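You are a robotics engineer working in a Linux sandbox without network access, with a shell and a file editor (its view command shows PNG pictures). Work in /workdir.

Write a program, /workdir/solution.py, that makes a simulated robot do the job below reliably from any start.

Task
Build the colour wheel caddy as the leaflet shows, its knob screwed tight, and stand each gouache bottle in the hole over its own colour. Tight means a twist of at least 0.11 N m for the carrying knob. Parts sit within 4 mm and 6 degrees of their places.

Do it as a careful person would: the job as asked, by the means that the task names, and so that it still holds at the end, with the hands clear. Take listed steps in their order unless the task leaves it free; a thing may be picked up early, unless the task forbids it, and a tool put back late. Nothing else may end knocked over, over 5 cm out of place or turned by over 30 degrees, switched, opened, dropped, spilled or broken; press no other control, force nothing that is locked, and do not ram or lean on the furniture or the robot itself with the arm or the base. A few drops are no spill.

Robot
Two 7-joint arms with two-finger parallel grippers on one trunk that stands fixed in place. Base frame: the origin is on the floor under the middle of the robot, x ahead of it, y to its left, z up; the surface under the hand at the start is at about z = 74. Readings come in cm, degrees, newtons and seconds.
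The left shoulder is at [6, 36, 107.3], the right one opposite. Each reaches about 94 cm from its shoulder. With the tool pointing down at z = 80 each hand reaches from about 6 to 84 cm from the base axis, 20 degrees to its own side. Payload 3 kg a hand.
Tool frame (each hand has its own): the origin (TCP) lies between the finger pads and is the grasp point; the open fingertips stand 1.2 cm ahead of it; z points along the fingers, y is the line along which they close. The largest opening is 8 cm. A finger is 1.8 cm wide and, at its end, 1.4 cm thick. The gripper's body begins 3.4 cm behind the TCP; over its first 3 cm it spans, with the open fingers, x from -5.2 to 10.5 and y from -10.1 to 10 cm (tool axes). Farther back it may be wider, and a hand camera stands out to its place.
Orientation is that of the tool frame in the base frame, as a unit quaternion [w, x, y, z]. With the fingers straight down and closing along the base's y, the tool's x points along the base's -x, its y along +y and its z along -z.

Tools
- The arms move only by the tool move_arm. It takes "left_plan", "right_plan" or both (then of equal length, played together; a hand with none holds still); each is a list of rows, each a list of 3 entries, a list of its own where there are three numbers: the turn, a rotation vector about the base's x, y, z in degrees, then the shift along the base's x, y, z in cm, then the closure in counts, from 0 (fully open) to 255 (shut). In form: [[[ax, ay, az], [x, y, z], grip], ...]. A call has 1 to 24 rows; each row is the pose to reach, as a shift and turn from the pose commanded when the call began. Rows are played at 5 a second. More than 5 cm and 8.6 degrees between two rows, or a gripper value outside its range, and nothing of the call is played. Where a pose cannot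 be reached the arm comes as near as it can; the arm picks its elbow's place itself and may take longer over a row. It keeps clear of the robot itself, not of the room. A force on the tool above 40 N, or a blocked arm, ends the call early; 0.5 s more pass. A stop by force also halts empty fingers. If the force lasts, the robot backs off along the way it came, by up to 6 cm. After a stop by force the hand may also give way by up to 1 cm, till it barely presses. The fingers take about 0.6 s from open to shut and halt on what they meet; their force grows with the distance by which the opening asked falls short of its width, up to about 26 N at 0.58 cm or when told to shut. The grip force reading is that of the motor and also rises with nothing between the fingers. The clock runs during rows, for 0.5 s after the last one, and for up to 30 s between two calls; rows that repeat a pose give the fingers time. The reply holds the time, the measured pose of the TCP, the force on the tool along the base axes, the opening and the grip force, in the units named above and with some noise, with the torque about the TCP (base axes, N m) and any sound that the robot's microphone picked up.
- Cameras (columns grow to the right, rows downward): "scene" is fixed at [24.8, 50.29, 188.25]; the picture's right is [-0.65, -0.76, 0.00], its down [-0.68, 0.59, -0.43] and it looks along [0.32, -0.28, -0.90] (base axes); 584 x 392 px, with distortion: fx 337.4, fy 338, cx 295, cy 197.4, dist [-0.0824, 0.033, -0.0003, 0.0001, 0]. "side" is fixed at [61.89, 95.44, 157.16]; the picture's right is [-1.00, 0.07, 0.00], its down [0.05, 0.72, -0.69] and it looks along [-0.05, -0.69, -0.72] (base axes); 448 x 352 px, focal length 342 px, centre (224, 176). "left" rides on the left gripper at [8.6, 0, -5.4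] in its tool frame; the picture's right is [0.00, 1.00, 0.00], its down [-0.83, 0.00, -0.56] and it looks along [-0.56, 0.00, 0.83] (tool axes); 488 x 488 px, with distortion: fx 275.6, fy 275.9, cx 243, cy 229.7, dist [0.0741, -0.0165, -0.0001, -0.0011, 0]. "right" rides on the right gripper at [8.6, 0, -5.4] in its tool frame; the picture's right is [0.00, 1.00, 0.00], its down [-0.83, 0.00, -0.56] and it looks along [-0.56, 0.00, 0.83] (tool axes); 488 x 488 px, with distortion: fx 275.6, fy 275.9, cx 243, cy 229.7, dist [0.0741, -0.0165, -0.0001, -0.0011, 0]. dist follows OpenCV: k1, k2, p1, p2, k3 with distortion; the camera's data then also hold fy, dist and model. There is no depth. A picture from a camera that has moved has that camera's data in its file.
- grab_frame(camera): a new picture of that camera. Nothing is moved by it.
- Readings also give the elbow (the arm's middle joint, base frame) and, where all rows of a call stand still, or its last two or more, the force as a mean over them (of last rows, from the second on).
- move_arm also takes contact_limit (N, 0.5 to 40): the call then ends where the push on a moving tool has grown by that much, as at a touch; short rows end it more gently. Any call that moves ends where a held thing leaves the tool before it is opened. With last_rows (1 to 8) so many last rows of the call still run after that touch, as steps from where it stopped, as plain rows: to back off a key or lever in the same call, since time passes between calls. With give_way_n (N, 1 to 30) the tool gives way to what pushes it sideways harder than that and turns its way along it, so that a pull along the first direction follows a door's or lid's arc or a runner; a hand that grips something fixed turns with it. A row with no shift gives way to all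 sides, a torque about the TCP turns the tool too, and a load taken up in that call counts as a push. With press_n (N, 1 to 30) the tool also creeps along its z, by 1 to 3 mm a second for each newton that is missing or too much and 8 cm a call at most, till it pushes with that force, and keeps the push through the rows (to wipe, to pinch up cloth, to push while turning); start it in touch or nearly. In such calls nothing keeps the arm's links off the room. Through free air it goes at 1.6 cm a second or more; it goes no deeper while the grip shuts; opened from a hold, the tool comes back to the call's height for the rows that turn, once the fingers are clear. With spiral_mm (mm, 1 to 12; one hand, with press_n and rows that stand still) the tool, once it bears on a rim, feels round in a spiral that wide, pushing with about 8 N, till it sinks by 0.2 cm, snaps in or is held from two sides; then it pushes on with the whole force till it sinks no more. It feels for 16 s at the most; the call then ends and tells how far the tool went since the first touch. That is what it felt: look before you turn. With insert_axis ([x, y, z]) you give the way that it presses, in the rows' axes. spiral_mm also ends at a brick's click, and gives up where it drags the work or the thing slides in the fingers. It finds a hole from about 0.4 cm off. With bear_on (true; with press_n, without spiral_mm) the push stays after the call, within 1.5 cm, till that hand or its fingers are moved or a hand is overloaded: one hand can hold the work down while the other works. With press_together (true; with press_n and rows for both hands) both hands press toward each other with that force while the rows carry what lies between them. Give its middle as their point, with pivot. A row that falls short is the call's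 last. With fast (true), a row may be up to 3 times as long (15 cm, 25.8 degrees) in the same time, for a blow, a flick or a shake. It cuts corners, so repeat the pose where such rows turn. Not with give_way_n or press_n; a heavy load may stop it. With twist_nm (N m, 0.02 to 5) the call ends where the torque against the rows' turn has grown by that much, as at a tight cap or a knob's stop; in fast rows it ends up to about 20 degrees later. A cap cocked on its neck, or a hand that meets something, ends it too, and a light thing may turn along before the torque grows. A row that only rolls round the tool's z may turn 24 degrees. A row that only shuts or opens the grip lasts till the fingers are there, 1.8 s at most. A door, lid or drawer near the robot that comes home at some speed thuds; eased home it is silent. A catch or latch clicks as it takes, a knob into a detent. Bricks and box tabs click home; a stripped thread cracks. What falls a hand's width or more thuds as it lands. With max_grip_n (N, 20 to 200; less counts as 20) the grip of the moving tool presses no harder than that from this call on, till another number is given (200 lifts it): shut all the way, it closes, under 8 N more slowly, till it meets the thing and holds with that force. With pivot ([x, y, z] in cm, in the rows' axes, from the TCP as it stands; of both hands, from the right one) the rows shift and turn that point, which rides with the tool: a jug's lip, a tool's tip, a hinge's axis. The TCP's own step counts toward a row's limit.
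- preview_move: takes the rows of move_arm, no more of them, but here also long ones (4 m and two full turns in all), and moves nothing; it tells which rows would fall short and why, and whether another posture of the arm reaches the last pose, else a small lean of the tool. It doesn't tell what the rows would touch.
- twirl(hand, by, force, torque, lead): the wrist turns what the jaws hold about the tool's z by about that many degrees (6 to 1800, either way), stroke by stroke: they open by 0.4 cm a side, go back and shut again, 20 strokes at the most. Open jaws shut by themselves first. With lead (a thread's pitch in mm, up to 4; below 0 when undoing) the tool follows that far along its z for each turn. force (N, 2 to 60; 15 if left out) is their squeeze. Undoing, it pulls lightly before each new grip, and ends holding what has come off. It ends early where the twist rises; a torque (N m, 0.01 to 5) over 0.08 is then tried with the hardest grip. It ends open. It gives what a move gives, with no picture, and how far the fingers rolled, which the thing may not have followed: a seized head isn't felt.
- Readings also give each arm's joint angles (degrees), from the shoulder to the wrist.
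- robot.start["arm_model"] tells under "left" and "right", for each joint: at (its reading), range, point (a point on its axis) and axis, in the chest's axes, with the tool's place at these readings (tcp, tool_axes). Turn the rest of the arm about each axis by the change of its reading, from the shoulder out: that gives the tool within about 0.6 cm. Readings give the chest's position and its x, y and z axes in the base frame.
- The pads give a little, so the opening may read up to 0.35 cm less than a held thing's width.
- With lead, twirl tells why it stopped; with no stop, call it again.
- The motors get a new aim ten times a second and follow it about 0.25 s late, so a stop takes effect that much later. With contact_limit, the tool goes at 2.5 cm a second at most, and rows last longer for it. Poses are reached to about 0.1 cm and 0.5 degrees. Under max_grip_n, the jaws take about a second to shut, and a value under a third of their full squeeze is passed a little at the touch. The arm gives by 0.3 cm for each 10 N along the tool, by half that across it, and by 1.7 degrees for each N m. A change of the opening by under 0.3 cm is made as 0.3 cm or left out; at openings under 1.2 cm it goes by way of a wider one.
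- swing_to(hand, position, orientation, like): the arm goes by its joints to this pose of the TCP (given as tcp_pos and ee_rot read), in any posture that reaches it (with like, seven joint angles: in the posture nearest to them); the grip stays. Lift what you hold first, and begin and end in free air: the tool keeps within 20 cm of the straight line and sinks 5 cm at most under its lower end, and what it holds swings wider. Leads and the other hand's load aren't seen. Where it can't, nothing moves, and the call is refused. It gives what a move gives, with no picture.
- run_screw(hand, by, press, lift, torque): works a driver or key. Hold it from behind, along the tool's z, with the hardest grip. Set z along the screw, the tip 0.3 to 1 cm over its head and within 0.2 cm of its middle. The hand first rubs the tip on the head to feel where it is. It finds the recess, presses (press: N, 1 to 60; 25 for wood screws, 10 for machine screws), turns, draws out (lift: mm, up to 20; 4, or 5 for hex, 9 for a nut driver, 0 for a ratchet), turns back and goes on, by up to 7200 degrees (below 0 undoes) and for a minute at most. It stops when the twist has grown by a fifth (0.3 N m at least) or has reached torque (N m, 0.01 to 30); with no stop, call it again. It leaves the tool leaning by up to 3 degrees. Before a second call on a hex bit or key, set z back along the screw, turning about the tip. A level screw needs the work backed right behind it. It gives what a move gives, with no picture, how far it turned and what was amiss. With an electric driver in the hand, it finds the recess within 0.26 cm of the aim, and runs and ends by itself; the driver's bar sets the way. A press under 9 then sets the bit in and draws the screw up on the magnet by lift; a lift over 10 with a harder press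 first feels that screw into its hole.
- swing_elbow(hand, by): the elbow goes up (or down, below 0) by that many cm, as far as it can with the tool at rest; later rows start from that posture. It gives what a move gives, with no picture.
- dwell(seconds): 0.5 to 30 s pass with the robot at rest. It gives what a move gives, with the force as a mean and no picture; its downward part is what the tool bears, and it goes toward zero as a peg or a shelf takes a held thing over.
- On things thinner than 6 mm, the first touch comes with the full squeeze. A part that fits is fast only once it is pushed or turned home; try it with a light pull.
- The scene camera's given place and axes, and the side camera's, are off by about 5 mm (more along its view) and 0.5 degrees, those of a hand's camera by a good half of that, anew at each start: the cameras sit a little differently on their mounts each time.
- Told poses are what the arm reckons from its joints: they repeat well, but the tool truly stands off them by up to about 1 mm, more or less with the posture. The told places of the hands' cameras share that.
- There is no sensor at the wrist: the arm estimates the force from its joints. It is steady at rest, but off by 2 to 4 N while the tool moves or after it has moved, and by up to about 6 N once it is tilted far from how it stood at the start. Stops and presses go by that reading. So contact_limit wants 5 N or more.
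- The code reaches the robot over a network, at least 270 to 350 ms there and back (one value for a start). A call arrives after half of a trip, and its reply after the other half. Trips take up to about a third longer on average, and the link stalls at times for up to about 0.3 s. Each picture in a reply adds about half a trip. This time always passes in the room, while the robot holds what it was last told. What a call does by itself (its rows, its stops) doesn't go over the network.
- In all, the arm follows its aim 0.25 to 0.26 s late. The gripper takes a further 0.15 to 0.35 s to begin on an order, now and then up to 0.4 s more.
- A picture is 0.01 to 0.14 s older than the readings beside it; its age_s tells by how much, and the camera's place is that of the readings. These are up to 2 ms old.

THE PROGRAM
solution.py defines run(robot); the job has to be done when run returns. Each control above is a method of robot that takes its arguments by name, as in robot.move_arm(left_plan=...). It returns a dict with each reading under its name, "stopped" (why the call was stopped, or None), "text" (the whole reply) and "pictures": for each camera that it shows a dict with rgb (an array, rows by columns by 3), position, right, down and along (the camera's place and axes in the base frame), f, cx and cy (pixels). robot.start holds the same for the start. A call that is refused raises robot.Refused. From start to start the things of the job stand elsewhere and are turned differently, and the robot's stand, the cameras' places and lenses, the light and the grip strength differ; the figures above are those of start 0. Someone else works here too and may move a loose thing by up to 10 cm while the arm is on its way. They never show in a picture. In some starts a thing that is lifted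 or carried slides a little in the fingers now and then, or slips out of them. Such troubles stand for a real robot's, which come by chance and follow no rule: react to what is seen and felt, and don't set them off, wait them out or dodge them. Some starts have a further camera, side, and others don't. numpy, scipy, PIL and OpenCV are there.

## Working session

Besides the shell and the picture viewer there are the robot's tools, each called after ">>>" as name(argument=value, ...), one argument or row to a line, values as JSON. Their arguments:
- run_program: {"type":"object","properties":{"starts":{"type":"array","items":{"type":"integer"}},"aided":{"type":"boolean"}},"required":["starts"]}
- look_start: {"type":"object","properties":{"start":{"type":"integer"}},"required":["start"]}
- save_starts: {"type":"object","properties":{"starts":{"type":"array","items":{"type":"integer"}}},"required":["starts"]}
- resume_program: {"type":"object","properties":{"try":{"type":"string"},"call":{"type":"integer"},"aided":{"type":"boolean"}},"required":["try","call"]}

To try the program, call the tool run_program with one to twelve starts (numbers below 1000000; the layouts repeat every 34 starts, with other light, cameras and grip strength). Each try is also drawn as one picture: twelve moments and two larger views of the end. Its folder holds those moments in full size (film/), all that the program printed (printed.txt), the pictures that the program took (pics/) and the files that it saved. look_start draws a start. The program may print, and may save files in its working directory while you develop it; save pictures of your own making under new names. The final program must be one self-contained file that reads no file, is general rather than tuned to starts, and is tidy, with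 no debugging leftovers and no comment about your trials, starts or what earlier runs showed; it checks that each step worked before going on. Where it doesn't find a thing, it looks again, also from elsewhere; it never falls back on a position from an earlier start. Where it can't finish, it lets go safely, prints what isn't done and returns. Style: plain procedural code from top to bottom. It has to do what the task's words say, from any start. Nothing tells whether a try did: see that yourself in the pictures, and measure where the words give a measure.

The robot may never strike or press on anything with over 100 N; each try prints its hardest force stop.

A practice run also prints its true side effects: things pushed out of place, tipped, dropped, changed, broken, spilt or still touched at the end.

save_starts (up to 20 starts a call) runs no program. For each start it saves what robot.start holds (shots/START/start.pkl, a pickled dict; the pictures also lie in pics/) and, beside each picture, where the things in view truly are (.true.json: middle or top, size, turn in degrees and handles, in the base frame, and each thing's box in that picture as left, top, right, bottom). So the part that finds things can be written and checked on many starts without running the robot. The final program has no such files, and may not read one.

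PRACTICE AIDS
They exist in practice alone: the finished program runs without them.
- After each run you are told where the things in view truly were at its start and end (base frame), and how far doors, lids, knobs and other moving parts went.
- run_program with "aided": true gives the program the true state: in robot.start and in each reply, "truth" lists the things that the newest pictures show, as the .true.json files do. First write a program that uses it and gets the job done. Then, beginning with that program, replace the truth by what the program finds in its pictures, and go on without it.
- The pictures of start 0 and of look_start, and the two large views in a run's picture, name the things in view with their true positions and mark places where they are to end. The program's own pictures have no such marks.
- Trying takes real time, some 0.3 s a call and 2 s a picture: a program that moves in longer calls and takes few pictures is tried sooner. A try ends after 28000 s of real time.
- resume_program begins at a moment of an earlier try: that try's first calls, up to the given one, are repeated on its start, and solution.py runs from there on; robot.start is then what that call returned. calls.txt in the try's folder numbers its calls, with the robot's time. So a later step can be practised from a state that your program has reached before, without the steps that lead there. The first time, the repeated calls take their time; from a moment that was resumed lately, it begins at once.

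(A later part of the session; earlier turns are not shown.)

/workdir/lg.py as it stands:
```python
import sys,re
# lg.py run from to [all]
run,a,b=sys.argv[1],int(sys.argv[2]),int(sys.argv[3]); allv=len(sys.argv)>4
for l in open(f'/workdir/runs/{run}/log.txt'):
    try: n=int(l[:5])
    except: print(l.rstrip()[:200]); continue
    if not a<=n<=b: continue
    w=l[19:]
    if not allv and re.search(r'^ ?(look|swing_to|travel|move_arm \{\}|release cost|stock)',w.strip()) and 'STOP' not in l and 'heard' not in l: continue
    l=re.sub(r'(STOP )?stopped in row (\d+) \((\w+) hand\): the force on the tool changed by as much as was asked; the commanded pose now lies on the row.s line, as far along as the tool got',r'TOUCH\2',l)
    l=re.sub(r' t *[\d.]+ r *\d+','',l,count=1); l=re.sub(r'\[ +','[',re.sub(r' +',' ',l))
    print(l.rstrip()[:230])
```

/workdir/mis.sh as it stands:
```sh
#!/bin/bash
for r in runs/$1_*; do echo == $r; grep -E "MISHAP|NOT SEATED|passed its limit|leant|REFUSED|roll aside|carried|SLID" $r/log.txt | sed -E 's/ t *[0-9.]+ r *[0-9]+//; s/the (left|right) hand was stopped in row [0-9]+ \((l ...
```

>>> run_program(
  starts=[228,229,230,231,232,233,234,236,237,239,240,242],
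  aided=true,
)

```text
start 228: the program ran to its end; ended at 2229 s after 1138 calls; force stops 0; side effects: none; picture: runs/053_start228/film.png
truly, at the start (base frame, cm): colour wheel base middle [68.6, 8.9, 80.1], turned -95.0 degrees; spacer pillar middle [52.9, 49.1, 77.4], turned 123.0 degrees; spacer pillar middle [63.3, 37.2, 78.0], turned -163.0 degrees; spacer pillar middle [64.4, 41.6, 78.0], turned -150.0 degrees; spacer pillar middle [48.9, 15.9, 77.4], turned -12.0 degrees; guide plate middle [81.4, 37.0, 76.3], turned -91.0 degrees; red gouache bottle middle [80.6, -15.9, 80.2], turned -4.0 degrees; orange gouache bottle middle [81.9, 2.1, 80.2], turned 51.0 degrees; yellow gouache bottle middle [91.2, -29.2, 76.3], turned -96.0 degrees; green gouache bottle middle [77.8, -29.8, 80.2], turned -11.0 degrees; teal gouache bottle middle [77.8, -23.5, 80.2], turned -154.0 degrees; blue gouache bottle middle [69.0, -9.4, 80.2], turned 6.0 degrees; purple gouache bottle middle [85.1, -18.3, 80.2], turned -85.0 degrees; pink gouache bottle middle [64.1, -22.8, 80.2], turned -94.0 degrees; carrying knob middle [61.8, -16.1, 76.9], turned -58.0 degrees; caddy project board middle [70.5, 8.7, 75.5], turned -95.0 degrees
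truly, at the end (base frame, cm): colour wheel base middle [68.5, 8.9, 80.1], turned -94.0 degrees; spacer pillar middle [66.3, 11.5, 79.4], turned -116.0 degrees; spacer pillar middle [71.1, 11.1, 79.4], turned 28.0 degrees; spacer pillar middle [70.7, 6.3, 79.4], turned 141.0 degrees; spacer pillar middle [65.9, 6.7, 79.4], turned -101.0 degrees; guide plate middle [68.5, 8.9, 82.5], turned 86.0 degrees; red gouache bottle middle [75.3, 8.4, 81.5], turned 157.0 degrees; orange gouache bottle middle [73.7, 13.3, 81.5], turned -141.0 degrees; yellow gouache bottle middle [69.0, 15.7, 81.5], turned -154.0 degrees; green gouache bottle middle [64.1, 14.0, 81.5], turned 133.0 degrees; teal gouache bottle middle [61.7, 9.4, 81.5], turned -129.0 degrees; blue gouache bottle middle [63.3, 4.4, 81.5], turned -25.0 degrees; purple gouache bottle middle [67.9, 2.1, 81.5], turned -45.0 degrees; pink gouache bottle middle [73.0, 3.7, 81.5], turned -119.0 degrees; carrying knob middle [68.5, 8.9, 86.9], turned 118.0 degrees
The caddy is built and filled.
built 14 calls 1138 real 3001

start 229: the program ran to its end; ended at 1421 s after 736 calls; force stops 0; side effects: none; picture: runs/053_start229/film.png
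truly, at the start (base frame, cm): colour wheel base middle [65.2, -0.4, 78.6], turned -96.0 degrees; spacer pillar middle [47.4, 43.0, 76.1], turned 39.0 degrees; spacer pillar middle [52.1, 19.9, 76.1], turned -111.0 degrees; spacer pillar middle [46.9, 28.0, 76.1], turned 125.0 degrees; spacer pillar middle [50.4, 2.0, 76.1], turned -154.0 degrees; guide plate middle [74.0, 33.6, 75.0], turned 130.0 degrees; red gouache bottle middle [63.8, -23.9, 78.8], turned -81.0 degrees; orange gouache bottle middle [78.4, -11.5, 78.8], turned 173.0 degrees; yellow gouache bottle middle [61.1, -35.0, 78.8], turned 43.0 degrees; green gouache bottle middle [76.3, -27.1, 78.8], turned 141.0 degrees; teal gouache bottle middle [60.4, -18.4, 78.8], turned -96.0 degrees; blue gouache bottle middle [81.1, -1.0, 78.8], turned 85.0 degrees; purple gouache bottle middle [67.1, -31.7, 78.8], turned 102.0 degrees; pink gouache bottle middle [76.6, -42.5, 78.2], turned -149.0 degrees; carrying knob middle [43.9, -20.6, 74.9], turned -144.0 degrees; painted t-shirt middle [66.8, -54.7, 76.6], its own corners (two of the hem, then the upper outer ends) [[67.1, -46.8, 73.5], [67.2, -54.1, 73.5], [56.4, -58.6, 73.5], [75.0, -50.1, 73.5]], the middle of its top edge [63.6, -62.8, 73.9], 20% lying open
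truly, at the end (base frame, cm): colour wheel base middle [65.9, -0.3, 78.6], turned -97.0 degrees; spacer pillar middle [63.9, 2.2, 78.0], turned 161.0 degrees; spacer pillar middle [63.3, -2.4, 78.0], turned 156.0 degrees; spacer pillar middle [68.5, 1.7, 78.0], turned 172.0 degrees; spacer pillar middle [67.9, -2.9, 78.0], turned 163.0 degrees; guide plate middle [65.9, -0.4, 81.0], turned 82.0 degrees; red gouache bottle middle [72.5, -1.2, 80.0], turned 151.0 degrees; orange gouache bottle middle [71.1, 3.6, 80.0], turned 106.0 degrees; yellow gouache bottle middle [66.8, 6.2, 80.0], turned -12.0 degrees; green gouache bottle middle [61.9, 4.9, 80.0], turned -91.0 degrees; teal gouache bottle middle [59.4, 0.5, 80.0], turned -74.0 degrees; blue gouache bottle middle [60.7, -4.4, 80.0], turned 173.0 degrees; purple gouache bottle middle [65.0, -6.9, 80.0], turned 139.0 degrees; pink gouache bottle middle [70.0, -5.6, 80.0], turned -7.0 degrees; carrying knob middle [65.9, -0.3, 85.2], turned 7.0 degrees
The caddy is built and filled.
built 14 calls 736 real 1994

start 230: the program ran to its end; ended at 1630 s after 849 calls; force stops 0; side effects: none; picture: runs/053_start230/film.png
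truly, at the start (base frame, cm): colour wheel base middle [65.1, 16.3, 79.7], turned 90.0 degrees; spacer pillar middle [53.3, 45.2, 77.8], turned 85.0 degrees; spacer pillar middle [56.6, 40.9, 77.8], turned -89.0 degrees; spacer pillar middle [48.8, 38.1, 77.3], turned 92.0 degrees; spacer pillar middle [42.1, 12.1, 77.3], turned 14.0 degrees; guide plate middle [73.4, 43.3, 76.2], turned -141.0 degrees; red gouache bottle middle [92.3, -22.6, 76.1], turned 91.0 degrees; orange gouache bottle middle [79.7, 27.3, 79.9], turned 177.0 degrees; yellow gouache bottle middle [65.6, -22.0, 79.9], turned 26.0 degrees; green gouache bottle middle [90.4, -8.4, 76.1], turned -89.0 degrees; teal gouache bottle middle [68.5, -9.7, 79.9], turned -160.0 degrees; blue gouache bottle middle [80.6, 9.5, 79.9], turned 62.0 degrees; purple gouache bottle middle [73.7, -9.2, 79.9], turned 65.0 degrees; pink gouache bottle middle [75.6, -22.8, 79.9], turned 33.0 degrees; carrying knob middle [53.0, -11.0, 76.5], turned -121.0 degrees; painted t-shirt middle [75.7, -39.7, 77.8], its own corners (two of the hem, then the upper outer ends) [[75.1, -31.8, 74.8], [76.1, -39.0, 74.8], [66.0, -44.8, 74.7], [83.3, -34.0, 74.7]], the middle of its top edge [73.7, -48.1, 75.1], 20% lying open
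truly, at the end (base frame, cm): colour wheel base middle [65.1, 16.4, 79.7], turned 96.0 degrees; spacer pillar middle [62.7, 18.4, 79.1], turned 86.0 degrees; spacer pillar middle [63.1, 13.9, 79.1], turned 177.0 degrees; spacer pillar middle [67.6, 14.4, 79.1], turned 153.0 degrees; spacer pillar middle [67.1, 18.8, 79.1], turned 59.0 degrees; guide plate middle [65.1, 16.3, 82.0], turned -174.0 degrees; red gouache bottle middle [58.7, 15.7, 81.1], turned 58.0 degrees; orange gouache bottle middle [61.1, 11.4, 81.1], turned -132.0 degrees; yellow gouache bottle middle [65.8, 9.9, 81.1], turned -153.0 degrees; green gouache bottle middle [70.1, 12.3, 81.1], turned -91.0 degrees; teal gouache bottle middle [71.5, 17.0, 81.1], turned 141.0 degrees; blue gouache bottle middle [69.2, 21.3, 81.1], turned -67.0 degrees; purple gouache bottle middle [64.5, 22.7, 81.1], turned 71.0 degrees; pink gouache bottle middle [60.2, 20.3, 81.1], turned 159.0 degrees; carrying knob middle [65.1, 16.4, 86.1], turned -67.0 degrees
The caddy is built and filled.
built 14 calls 849 real 2301

start 231: the program ran to its end; ended at 1781 s after 920 calls; force stops 0; side effects: none; picture: runs/053_start231/film.png
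truly, at the start (base frame, cm): colour wheel base middle [68.4, 12.8, 79.7], turned 15.0 degrees; spacer pillar middle [42.5, 51.8, 77.3], turned -113.0 degrees; spacer pillar middle [48.0, 29.7, 77.3], turned 44.0 degrees; spacer pillar middle [60.9, 29.2, 77.8], turned -20.0 degrees; spacer pillar middle [45.5, 8.7, 77.3], turned 71.0 degrees; guide plate middle [67.7, 43.5, 76.2], turned 175.0 degrees; red gouache bottle middle [84.4, -30.2, 79.3], turned -39.0 degrees; orange gouache bottle middle [67.9, -3.1, 79.9], turned 17.0 degrees; yellow gouache bottle middle [70.9, -34.6, 76.1], turned 0.0 degrees; green gouache bottle middle [92.4, -13.2, 76.1], turned 97.0 degrees; teal gouache bottle middle [78.1, -20.8, 79.9], turned -140.0 degrees; blue gouache bottle middle [72.2, -9.4, 79.9], turned 15.0 degrees; purple gouache bottle middle [78.7, -34.0, 76.8], turned -15.0 degrees; pink gouache bottle middle [69.8, -20.3, 79.9], turned -10.0 degrees; carrying knob middle [57.7, -15.1, 76.7], turned 175.0 degrees; caddy project board middle [67.3, 9.7, 75.5], turned -86.0 degrees
truly, at the end (base frame, cm): colour wheel base middle [68.6, 12.8, 79.7], turned 16.0 degrees; spacer pillar middle [71.3, 11.3, 79.1], turned -157.0 degrees; spacer pillar middle [67.0, 10.1, 79.1], turned -35.0 degrees; spacer pillar middle [70.1, 15.6, 79.1], turned 21.0 degrees; spacer pillar middle [65.8, 14.4, 79.1], turned 112.0 degrees; guide plate middle [68.6, 12.8, 82.0], turned 106.0 degrees; red gouache bottle middle [66.8, 18.9, 81.1], turned -59.0 degrees; orange gouache bottle middle [63.0, 15.9, 81.1], turned 25.0 degrees; yellow gouache bottle middle [62.4, 11.1, 81.1], turned -172.0 degrees; green gouache bottle middle [65.5, 7.2, 81.1], turned -112.0 degrees;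 teal gouache bottle middle [70.3, 6.7, 81.1], turned -124.0 degrees; blue gouache bottle middle [74.2, 9.7, 81.1], turned 16.0 degrees; purple gouache bottle middle [74.8, 14.6, 81.1], turned 172.0 degrees; pink gouache bottle middle [71.6, 18.4, 81.1], turned -120.0 degrees; carrying knob middle [68.5, 12.8, 86.1], turned -73.0 degrees
The caddy is built and filled.
built 14 calls 920 real 2418

start 232: the program ran to its end; ended at 1848 s after 933 calls; force stops 0; side effects: none; picture: runs/053_start232/film.png
truly, at the start (base frame, cm): colour wheel base middle [65.4, -4.9, 79.1], turned -95.0 degrees; spacer pillar middle [49.7, 37.0, 76.6], turned -99.0 degrees; spacer pillar middle [61.5, 36.6, 76.6], turned -32.0 degrees; spacer pillar middle [48.2, 18.6, 76.6], turned -155.0 degrees; spacer pillar middle [44.9, -17.2, 76.6], turned -29.0 degrees; guide plate middle [76.6, 25.0, 75.5], turned -6.0 degrees; red gouache bottle middle [64.9, -37.4, 79.3], turned 26.0 degrees; orange gouache bottle middle [69.4, -24.2, 79.3], turned -165.0 degrees; yellow gouache bottle middle [72.5, -35.2, 79.3], turned 62.0 degrees; green gouache bottle middle [61.7, -50.3, 75.4], turned -5.0 degrees; teal gouache bottle middle [61.2, -18.5, 79.3], turned 30.0 degrees; blue gouache bottle middle [82.2, -10.1, 79.3], turned 148.0 degrees; purple gouache bottle middle [80.9, -34.4, 79.3], turned -128.0 degrees; pink gouache bottle middle [64.9, -50.6, 76.1], turned 178.0 degrees; carrying knob middle [50.9, -28.9, 76.0], turned -79.0 degrees; caddy project board middle [67.4, -5.0, 74.7], turned -95.0 degrees
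truly, at the end (base frame, cm): colour wheel base middle [65.5, -4.8, 79.1], turned -95.0 degrees; spacer pillar middle [68.1, -2.7, 78.5], turned -54.0 degrees; spacer pillar middle [63.4, -2.3, 78.5], turned -38.0 degrees; spacer pillar middle [63.0, -7.0, 78.5], turned 105.0 degrees; spacer pillar middle [67.7, -7.4, 78.5], turned -74.0 degrees; guide plate middle [65.6, -4.8, 81.5], turned -5.0 degrees; red gouache bottle middle [72.2, -5.5, 80.6], turned 156.0 degrees; orange gouache bottle middle [70.7, -0.5, 80.6], turned -125.0 degrees; yellow gouache bottle middle [66.2, 1.9, 80.6], turned 147.0 degrees; green gouache bottle middle [61.3, 0.3, 80.6], turned -146.0 degrees; teal gouache bottle middle [58.9, -4.2, 80.6], turned 54.0 degrees; blue gouache bottle middle [60.4, -9.1, 80.6], turned -158.0 degrees; purple gouache bottle middle [65.0, -11.5, 80.6], turned 124.0 degrees; pink gouache bottle middle [69.8, -10.0, 80.6], turned -80.0 degrees; carrying knob middle [65.5, -4.8, 85.8], turned -5.0 degrees
The caddy is built and filled.
built 14 calls 933 real 2541

start 233: the program ran to its end; ended at 1645 s after 842 calls; force stops 0; side effects: none; picture: runs/053_start233/film.png
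truly, at the start (base frame, cm): colour wheel base middle [66.9, 6.0, 79.8], turned -96.0 degrees; spacer pillar middle [53.2, 45.7, 77.2], turned 43.0 degrees; spacer pillar middle [46.3, 30.7, 77.2], turned 173.0 degrees; spacer pillar middle [49.9, 31.3, 77.2], turned -98.0 degrees; spacer pillar middle [60.0, 20.4, 77.8], turned 126.0 degrees; guide plate middle [73.1, 43.1, 76.1], turned -81.0 degrees; red gouache bottle middle [61.0, -32.6, 80.0], turned 73.0 degrees; orange gouache bottle middle [75.5, -13.9, 80.0], turned -170.0 degrees; yellow gouache bottle middle [63.3, -38.6, 76.0], turned -16.0 degrees; green gouache bottle middle [75.0, -33.5, 80.0], turned -180.0 degrees; teal gouache bottle middle [62.1, -12.5, 80.0], turned -96.0 degrees; blue gouache bottle middle [80.3, -0.7, 80.0], turned -62.0 degrees; purple gouache bottle middle [80.3, -21.1, 80.0], turned -136.0 degrees; pink gouache bottle middle [63.6, -19.7, 80.0], turned 36.0 degrees; carrying knob middle [48.9, -18.8, 76.5], turned 173.0 degrees; caddy project board middle [68.9, 5.8, 75.3], turned -96.0 degrees
truly, at the end (base frame, cm): colour wheel base middle [67.1, 6.0, 79.8], turned -94.0 degrees; spacer pillar middle [69.6, 8.2, 79.2], turned 70.0 degrees; spacer pillar middle [69.3, 3.4, 79.2], turned 120.0 degrees; spacer pillar middle [64.9, 8.5, 79.2], turned 73.0 degrees; spacer pillar middle [64.5, 3.7, 79.2], turned 27.0 degrees; guide plate middle [67.1, 5.9, 82.3], turned -94.0 degrees; red gouache bottle middle [73.8, 5.5, 81.3], turned -21.0 degrees; orange gouache bottle middle [72.2, 10.3, 81.3], turned 102.0 degrees; yellow gouache bottle middle [67.5, 12.6, 81.3], turned 90.0 degrees; green gouache bottle middle [62.7, 11.0, 81.3], turned 22.0 degrees; teal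 gouache bottle middle [60.3, 6.4, 81.3], turned 110.0 degrees; blue gouache bottle middle [62.0, 1.5, 81.3], turned 45.0 degrees; purple gouache bottle middle [66.6, -0.8, 81.3], turned -82.0 degrees; pink gouache bottle middle [71.5, 0.8, 81.3], turned 108.0 degrees; carrying knob middle [67.1, 6.0, 86.6], turned 148.0 degrees
The caddy is built and filled.
built 14 calls 842 real 2277

start 234: the program ran to its end; ended at 1561 s after 798 calls; force stops 0; side effects: none; picture: runs/053_start234/film.png
truly, at the start (base frame, cm): colour wheel base middle [67.7, 8.6, 79.3], turned -92.0 degrees; spacer pillar middle [50.2, 41.9, 76.7], turned 45.0 degrees; spacer pillar middle [58.1, 30.0, 77.3], turned -23.0 degrees; spacer pillar middle [54.3, 33.8, 77.3], turned -57.0 degrees; spacer pillar middle [50.0, 15.8, 76.7], turned -17.0 degrees; guide plate middle [71.4, 40.9, 75.6], turned 93.0 degrees; red gouache bottle middle [70.1, -15.4, 79.5], turned 51.0 degrees; orange gouache bottle middle [83.3, -0.8, 79.5], turned 95.0 degrees; yellow gouache bottle middle [77.8, -38.5, 76.0], turned -2.0 degrees; green gouache bottle middle [81.4, -18.0, 79.5], turned 100.0 degrees; teal gouache bottle middle [75.5, -21.0, 79.5], turned 162.0 degrees; blue gouache bottle middle [69.5, -7.3, 79.5], turned 73.0 degrees; purple gouache bottle middle [63.6, -28.1, 79.5], turned -107.0 degrees; pink gouache bottle middle [92.4, -23.3, 75.5], turned 96.0 degrees; carrying knob middle [52.7, -13.7, 75.9], turned 179.0 degrees; painted t-shirt middle [73.2, -45.6, 76.8], its own corners (two of the hem, then the upper outer ends) [[72.9, -37.5, 74.1], [73.2, -45.2, 74.1], [63.1, -50.0, 74.0], [81.1, -40.3, 74.0]], the middle of its top edge [70.5, -53.8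, 74.4], 21% lying open
truly, at the end (base frame, cm): colour wheel base middle [67.6, 8.6, 79.3], turned -90.0 degrees; spacer pillar middle [70.0, 11.0, 78.7], turned 75.0 degrees; spacer pillar middle [65.1, 6.2, 78.7], turned -123.0 degrees; spacer pillar middle [65.2, 11.0, 78.7], turned -53.0 degrees; spacer pillar middle [69.9, 6.2, 78.7], turned -32.0 degrees; guide plate middle [67.6, 8.6, 81.8], turned 0.0 degrees; red gouache bottle middle [74.3, 8.6, 80.8], turned -39.0 degrees; orange gouache bottle middle [72.3, 13.4, 80.8], turned -5.0 degrees; yellow gouache bottle middle [67.6, 15.4, 80.8], turned 143.0 degrees; green gouache bottle middle [62.8, 13.4, 80.8], turned 69.0 degrees; teal gouache bottle middle [60.9, 8.7, 80.8], turned 156.0 degrees; blue gouache bottle middle [62.8, 3.8, 80.8], turned 126.0 degrees; purple gouache bottle middle [67.5, 1.8, 80.8], turned -167.0 degrees; pink gouache bottle middle [72.3, 3.7, 80.8], turned -162.0 degrees; carrying knob middle [67.6, 8.6, 86.1], turned 90.0 degrees
The caddy is built and filled.
built 14 calls 798 real 2283

start 236: the program ran to its end; ended at 1806 s after 876 calls; force stops 0; side effects: none; picture: runs/053_start236/film.png
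truly, at the start (base frame, cm): colour wheel base middle [67.5, 1.2, 79.1], turned -85.0 degrees; spacer pillar middle [55.7, 40.4, 76.6], turned 49.0 degrees; spacer pillar middle [58.4, 34.2, 77.2], turned -5.0 degrees; spacer pillar middle [58.2, 20.1, 77.2], turned 39.0 degrees; spacer pillar middle [48.0, 7.1, 76.6], turned 135.0 degrees; guide plate middle [73.3, 26.2, 75.5], turned -94.0 degrees; red gouache bottle middle [73.1, -26.6, 79.3], turned -26.0 degrees; orange gouache bottle middle [78.2, -11.9, 79.3], turned -44.0 degrees; yellow gouache bottle middle [69.7, -33.3, 79.3], turned -174.0 degrees; green gouache bottle middle [79.2, -28.7, 79.3], turned 6.0 degrees; teal gouache bottle middle [87.0, -28.9, 79.3], turned 29.0 degrees; blue gouache bottle middle [83.3, -5.2, 79.3], turned -14.0 degrees; purple gouache bottle middle [88.0, -23.1, 79.3], turned -19.0 degrees; pink gouache bottle middle [71.7, -45.1, 75.4], turned 5.0 degrees; carrying knob middle [63.1, -31.8, 76.0], turned 72.0 degrees; caddy project board middle [69.4, 1.4, 74.8], turned -85.0 degrees
truly, at the end (base frame, cm): colour wheel base middle [67.4, 1.1, 79.1], turned -86.0 degrees; spacer pillar middle [66.9, 22.4, 75.8], turned -85.0 degrees; spacer pillar middle [74.1, 9.9, 75.2], turned -131.0 degrees; spacer pillar middle [64.9, 3.2, 78.5], turned -45.0 degrees; spacer pillar middle [69.9, -1.1, 78.5], turned 68.0 degrees; guide plate middle [73.3, 26.3, 75.5], turned -94.0 degrees; red gouache bottle middle [73.1, -26.6, 79.3], turned -26.0 degrees; orange gouache bottle middle [78.2, -11.9, 79.3], turned -44.0 degrees; yellow gouache bottle middle [69.7, -33.3, 79.3], turned -174.0 degrees; green gouache bottle middle [79.2, -28.7, 79.3], turned 6.0 degrees; teal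 gouache bottle middle [87.0, -28.9, 79.3], turned 29.0 degrees; blue gouache bottle middle [83.3, -5.2, 79.3], turned -14.0 degrees; purple gouache bottle middle [88.0, -23.1, 79.3], turned -19.0 degrees; pink gouache bottle middle [71.7, -45.1, 75.4], turned 5.0 degrees; carrying knob middle [63.6, -31.9, 76.0], turned 13.0 degrees
Not done: pillar 1, pillar 3, plate, knob, green, yellow, orange, red, pink, purple, blue, teal, the knob's tightening
built 2 calls 876 real 2443

start 237: the program ran to its end; ended at 1501 s after 776 calls; force stops 0; side effects: none; picture: runs/053_start237/film.png
truly, at the start (base frame, cm): colour wheel base middle [79.6, 9.8, 79.6], turned 94.0 degrees; spacer pillar middle [57.0, 43.9, 77.2], turned 35.0 degrees; spacer pillar middle [56.1, 29.7, 77.2], turned 0.0 degrees; spacer pillar middle [57.2, 24.2, 77.2], turned -115.0 degrees; spacer pillar middle [49.9, -5.1, 77.2], turned 165.0 degrees; guide plate middle [77.9, 39.9, 76.1], turned 36.0 degrees; red gouache bottle middle [92.8, -27.6, 76.0], turned -94.0 degrees; orange gouache bottle middle [77.4, -10.4, 79.8], turned -175.0 degrees; yellow gouache bottle middle [68.6, -27.1, 79.8], turned -137.0 degrees; green gouache bottle middle [79.8, -22.5, 79.8], turned 15.0 degrees; teal gouache bottle middle [73.4, -20.8, 79.8], turned -50.0 degrees; blue gouache bottle middle [71.5, -12.7, 79.8], turned 22.0 degrees; purple gouache bottle middle [86.2, -20.2, 79.8], turned -40.0 degrees; pink gouache bottle middle [76.7, -33.2, 79.8], turned 123.0 degrees; carrying knob middle [62.1, -17.3, 76.6], turned 44.0 degrees; caddy project board middle [73.0, 3.3, 75.4], turned -92.0 degrees
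truly, at the end (base frame, cm): colour wheel base middle [79.7, 9.8, 79.6], turned 92.0 degrees; spacer pillar middle [77.6, 7.5, 79.0], turned -74.0 degrees; spacer pillar middle [77.4, 11.9, 79.0], turned 7.0 degrees; spacer pillar middle [81.9, 12.1, 79.0], turned 142.0 degrees; spacer pillar middle [82.0, 7.6, 79.0], turned 147.0 degrees; guide plate middle [79.7, 9.8, 81.9], turned 2.0 degrees; red gouache bottle middle [73.4, 9.6, 81.0], turned -101.0 degrees; orange gouache bottle middle [75.4, 5.1, 81.0], turned -98.0 degrees; yellow gouache bottle middle [79.9, 3.5, 81.0], turned -107.0 degrees; green gouache bottle middle [84.4, 5.5, 81.0], turned -19.0 degrees; teal gouache bottle middle [86.1, 10.0, 81.0], turned 37.0 degrees; blue gouache bottle middle [84.1, 14.4, 81.0], turned -51.0 degrees; purple gouache bottle middle [79.5, 16.2, 81.0], turned -23.0 degrees; pink gouache bottle middle [75.1, 14.2, 81.0], turned 131.0 degrees; carrying knob middle [79.7, 9.8, 85.9], turned 32.0 degrees
The caddy is built and filled.
built 14 calls 776 real 2029

start 239: the program ran to its end; ended at 1258 s after 666 calls; force stops 0; side effects: none; picture: runs/053_start239/film.png
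truly, at the start (base frame, cm): colour wheel base middle [72.5, 5.0, 79.3], turned 90.0 degrees; spacer pillar middle [67.5, 38.0, 77.3], turned -137.0 degrees; spacer pillar middle [52.1, 31.2, 76.7], turned -10.0 degrees; spacer pillar middle [55.7, 28.0, 76.7], turned -76.0 degrees; spacer pillar middle [53.2, -2.9, 76.7], turned -78.0 degrees; guide plate middle [82.5, 28.6, 75.6], turned 162.0 degrees; red gouache bottle middle [86.8, -35.3, 79.5], turned -137.0 degrees; orange gouache bottle middle [86.8, -1.9, 79.5], turned 78.0 degrees; yellow gouache bottle middle [68.8, -36.9, 79.5], turned 35.0 degrees; green gouache bottle middle [75.8, -29.8, 79.5], turned 58.0 degrees; teal gouache bottle middle [67.5, -28.4, 79.5], turned -121.0 degrees; blue gouache bottle middle [72.8, -13.3, 79.5], turned 80.0 degrees; purple gouache bottle middle [83.8, -23.1, 79.5], turned -110.0 degrees; pink gouache bottle middle [73.0, -22.7, 79.5], turned 104.0 degrees; carrying knob middle [49.6, -22.5, 75.5], turned 121.0 degrees; painted t-shirt middle [74.1, -52.9, 77.1], its own corners (two of the hem, then the upper outer ends) [[74.4, -45.0, 74.1], [74.6, -52.2, 74.1], [63.9, -56.8, 74.0], [82.3, -48.2, 74.0]], the middle of its top edge [71.1, -61.0, 74.4], 20% lying open
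truly, at the end (base frame, cm): colour wheel base middle [71.3, 4.8, 79.3], turned 96.0 degrees; spacer pillar middle [73.4, 7.4, 78.7], turned -70.0 degrees; spacer pillar middle [73.9, 2.7, 78.7], turned -78.0 degrees; spacer pillar middle [69.2, 2.1, 78.7], turned -171.0 degrees; spacer pillar middle [68.7, 6.9, 78.7], turned -37.0 degrees; guide plate middle [71.3, 4.8, 81.8], turned 96.0 degrees; red gouache bottle middle [64.5, 4.0, 80.8], turned -101.0 degrees; orange gouache bottle middle [67.0, -0.5, 80.8], turned 78.0 degrees; yellow gouache bottle middle [72.1, -2.0, 80.8], turned 58.0 degrees; green gouache bottle middle [76.6, 0.5, 80.8], turned 124.0 degrees; teal gouache bottle middle [78.0, 5.5, 80.8], turned -9.0 degrees; blue gouache bottle middle [75.6, 10.1, 80.8], turned 42.0 degrees; purple gouache bottle middle [70.6, 11.5, 80.8], turned -153.0 degrees; pink gouache bottle middle [66.1, 9.0, 80.8], turned 141.0 degrees; carrying knob middle [71.3, 4.8, 86.1], turned -171.0 degrees
The caddy is built and filled.
built 14 calls 666 real 1804

start 240: the program ran to its end; ended at 1915 s after 963 calls; force stops 0; side effects: none; picture: runs/053_start240/film.png
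truly, at the start (base frame, cm): colour wheel base middle [64.7, 4.7, 79.1], turned 89.0 degrees; spacer pillar middle [49.2, 42.1, 77.2], turned -1.0 degrees; spacer pillar middle [46.7, 29.3, 76.7], turned 66.0 degrees; spacer pillar middle [47.1, 35.5, 76.7], turned -150.0 degrees; spacer pillar middle [46.7, 0.5, 76.7], turned -66.0 degrees; guide plate middle [68.3, 44.9, 75.7], turned -108.0 degrees; red gouache bottle middle [64.3, -12.8, 79.3], turned -65.0 degrees; orange gouache bottle middle [79.8, 1.9, 79.3], turned -33.0 degrees; yellow gouache bottle middle [89.1, -25.0, 75.6], turned -86.0 degrees; green gouache bottle middle [81.2, -12.1, 79.3], turned -81.0 degrees; teal gouache bottle middle [70.7, -28.6, 78.7], turned 22.0 degrees; blue gouache bottle middle [80.0, 9.5, 79.3], turned 170.0 degrees; purple gouache bottle middle [76.4, -14.8, 79.3], turned 167.0 degrees; pink gouache bottle middle [83.4, -28.1, 78.7], turned -87.0 degrees; carrying knob middle [57.0, -34.8, 75.6], turned -161.0 degrees; caddy project board middle [65.6, 11.7, 74.9], turned -86.0 degrees
truly, at the end (base frame, cm): colour wheel base middle [64.6, 4.9, 79.1], turned 95.0 degrees; spacer pillar middle [62.2, 6.9, 78.5], turned 8.0 degrees; spacer pillar middle [66.6, 7.3, 78.5], turned 106.0 degrees; spacer pillar middle [67.0, 2.9, 78.5], turned 136.0 degrees; spacer pillar middle [62.6, 2.5, 78.5], turned -96.0 degrees; guide plate middle [64.6, 4.9, 81.4], turned -175.0 degrees; red gouache bottle middle [58.3, 4.3, 80.5], turned -52.0 degrees; orange gouache bottle middle [60.5, 0.0, 80.5], turned 16.0 degrees; yellow gouache bottle middle [65.2, -1.4, 80.5], turned -47.0 degrees; green gouache bottle middle [69.5, 0.9, 80.5], turned -46.0 degrees; teal gouache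 bottle middle [70.9, 5.4, 80.5], turned 27.0 degrees; blue gouache bottle middle [68.6, 9.7, 80.5], turned 115.0 degrees; purple gouache bottle middle [64.1, 11.2, 80.5], turned -142.0 degrees; pink gouache bottle middle [59.8, 9.0, 80.5], turned -55.0 degrees; carrying knob middle [64.6, 4.9, 85.4], turned 0.0 degrees
The caddy is built and filled.
built 14 calls 963 real 2532

start 242: the program ran to its end; ended at 1440 s after 770 calls; force stops 0; side effects: none; picture: runs/053_start242/film.png
truly, at the start (base frame, cm): colour wheel base middle [71.2, -0.2, 79.1], turned -96.0 degrees; spacer pillar middle [61.3, 34.4, 77.2], turned 52.0 degrees; spacer pillar middle [53.0, 20.2, 76.7], turned -49.0 degrees; spacer pillar middle [57.4, 19.3, 76.7], turned -127.0 degrees; spacer pillar middle [56.1, 6.0, 76.7], turned 89.0 degrees; guide plate middle [78.0, 25.9, 75.6], turned 71.0 degrees; red gouache bottle middle [75.9, -44.4, 76.0], turned 11.0 degrees; orange gouache bottle middle [82.8, -16.0, 79.3], turned 41.0 degrees; yellow gouache bottle middle [76.6, -27.0, 79.3], turned -179.0 degrees; green gouache bottle middle [67.1, -34.9, 79.3], turned -46.0 degrees; teal gouache bottle middle [66.6, -17.7, 79.3], turned -96.0 degrees; blue gouache bottle middle [75.4, -18.2, 79.3], turned -105.0 degrees; purple gouache bottle middle [93.1, -32.1, 75.5], turned -95.0 degrees; pink gouache bottle middle [71.7, -26.0, 79.3], turned -108.0 degrees; carrying knob middle [58.2, -25.1, 76.1], turned 111.0 degrees; caddy project board middle [73.0, -0.4, 74.9], turned -96.0 degrees
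truly, at the end (base frame, cm): colour wheel base middle [69.3, 0.9, 79.1], turned -89.0 degrees; spacer pillar middle [67.0, 3.1, 78.5], turned 22.0 degrees; spacer pillar middle [71.5, 3.2, 78.5], turned -138.0 degrees; spacer pillar middle [67.0, -1.4, 78.5], turned 138.0 degrees; spacer pillar middle [71.5, -1.3, 78.5], turned 175.0 degrees; guide plate middle [69.3, 0.9, 81.4], turned 1.0 degrees; red gouache bottle middle [75.7, 1.0, 80.5], turned 113.0 degrees; orange gouache bottle middle [73.8, 5.5, 80.5], turned 161.0 degrees; yellow gouache bottle middle [69.2, 7.3, 80.5], turned -20.0 degrees; green gouache bottle middle [64.7, 5.4, 80.5], turned 118.0 degrees; teal gouache bottle middle [62.9, 0.8, 80.5], turned -80.0 degrees; blue gouache bottle middle [64.9, -3.7, 80.5], turned -45.0 degrees; purple gouache bottle middle [69.4, -5.5, 80.5], turned 61.0 degrees; pink gouache bottle middle [73.8, -3.6, 80.5], turned -63.0 degrees; carrying knob middle [69.3, 0.9, 85.5], turned -104.0 degrees
The caddy is built and filled.
built 14 calls 770 real 1994
```

```bash
cd /workdir; ./mis.sh 053 130 | grep -v -E "REFUSED|SLID"
```

```text
== runs/053_start228
 309 MISHAP the plate does not go in
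 588 MISHAP the bottle has slipped out of the fingers
 758 MISHAP the bottle has slipped out of the fingers
 963 MISHAP the held thing left the tool
 964 MISHAP the bottle has slipped out of the fingers
1022 MISHAP the bottle is not where it was
== runs/053_start229
 430 MISHAP the bottle has slipped out of the fingers
== runs/053_start230
 227 MISHAP the plate has slipped out of the fingers
== runs/053_start231
 672 MISHAP the bottle has slipped out of the fingers
== runs/053_start232
 482 PLAN roll aside bottle green [ 61.71 -50.36  75.39] {'cost': (-8.766104795172103), 'hand': 'right', 'P': ([ 61.83, -48.79,  7
 499 PLAN roll aside bottle green [ 60.34 -50.16  75.39] {'cost': (-10.11449257287374), 'hand': 'right', 'P': ([ 62.45, -48.75,  7
 617 MISHAP the bottle has slipped out of the fingers
 674 MISHAP the bottle has slipped out of the fingers
 794 PLAN roll aside bottle purple [ 83.7  -27.62  75.39] {'cost': (-7.948840953001084), 'hand': 'right', 'P': ([ 83.81, -29.19,  
 813 PLAN roll aside bottle purple [ 83.77 -27.62  75.39] {'cost': (-7.921522079668303), 'hand': 'right', 'P': ([ 83.86, -29.19,  
== runs/053_start233
 475 MISHAP the bottle has slipped out of the fingers
 630 MISHAP the bottle has slipped out of the fingers
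== runs/053_start234
== runs/053_start236
 180 MISHAP the pillar does not go in
 365 MISHAP the pillar has slipped out of the fingers
 422 NOT SEATED pillar 2
 422 NOT SEATED pillar 3
 422 NOT SEATED pillar 1
== runs/053_start237
  86 carried [-5.01  2.97  0.  ] [-5.02  2.93  0.03]
 759 carried [ 4.61 -3.05  0.  ] [ 4.69 -3.09  0.02]
== runs/053_start239
 372 carried [-1.99 -0.04  0.  ] [-1.99 -0.01  0.07]
== runs/053_start240
 169 MISHAP the pillar has slipped out of the fingers
 652 MISHAP the bottle has slipped out of the fingers
 717 MISHAP the held thing left the tool
 718 MISHAP the bottle has slipped out of the fingers
== runs/053_start242
  85 carried [-1.97  1.01 -0.  ] [-1.97  0.97  0.05]
```

```bash
cd /workdir && ls && wc -l src/* && cat mis.sh sm.sh && ls -d runs/053* 2>/dev/null | head -20
```

```text
build.py
cal.pkl
caldata.pkl
cam.py
dbg.py
drops.py
e.py
e1.py
e2.py
e3.py
e4.py
e5.py
e6.py
ed.py
exp
feelstat.py
kn.py
kn2.py
kn3.py
lay.py
lg.py
mis.sh
mont.py
off.py
pics
pm.py
runs
sh.py
shots
sm.sh
solution.py
src
src_bak10
src_bak11
src_bak8
start0
sv.py
t.py
t1.py
t10.py
t11.py
t12.py
t13.py
t14.py
t15.py
t16.py
t17.py
t18.py
t19.py
t2.py
t20.py
t21.py
t22.py
t23.py
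t24.py
t25.py
t26.py
t27.py
t28.py
t3.py
t4.py
t40.py
t41.py
t42.py
t43.py
t44.py
t45.py
t46.py
t47.py
t48.py
t49.py
t5.py
t50.py
t51.py
t52.py
t53.py
t54.py
t55.py
t56.py
t57.py
t58.py
t59.py
t6.py
t60.py
t61.py
t62.py
t63.py
t64.py
t7.py
t8.py
t9.py
t_cloth.py
t_w.py
truth.py
v
why.py
x_drop.py
x_fresh.py
x_gutter.py
x_gutter2.py
x_knob.py
   184 src/a_head.py
   172 src/b_vision.py
   471 src/c_find.py
   290 src/d_arm.py
   300 src/e_stock.py
   625 src/f_handle.py
   184 src/g_run.py
  2226 total
#!/bin/bash
for r in runs/$1_*; do echo == $r; grep -E "MISHAP|NOT SEATED|passed its limit|leant|REFUSED|roll aside|carried|SLID" $r/log.txt | sed -E 's/ t *[0-9.]+ r *[0-9]+//; s/the (left|right) hand was stopped in row [0-9]+ \((left|right) hand\): //; s/; the commanded.*//; s/ at call.*//' | cut -c1-${2:-140}; done
#!/bin/bash
python3 lg.py $1 ${2:-0} ${3:-9999} | grep -E "PLAN|MISHAP|feel|SLID|NOT SEAT|STOP|heard" | grep -v "torque grew" | sed -e 's/ tool \[.*//' | cut -c1-${4:-170}
runs/053_start228
runs/053_start229
runs/053_start230
runs/053_start231
runs/053_start232
runs/053_start233
runs/053_start234
runs/053_start236
runs/053_start237
runs/053_start239
runs/053_start240
runs/053_start242
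```

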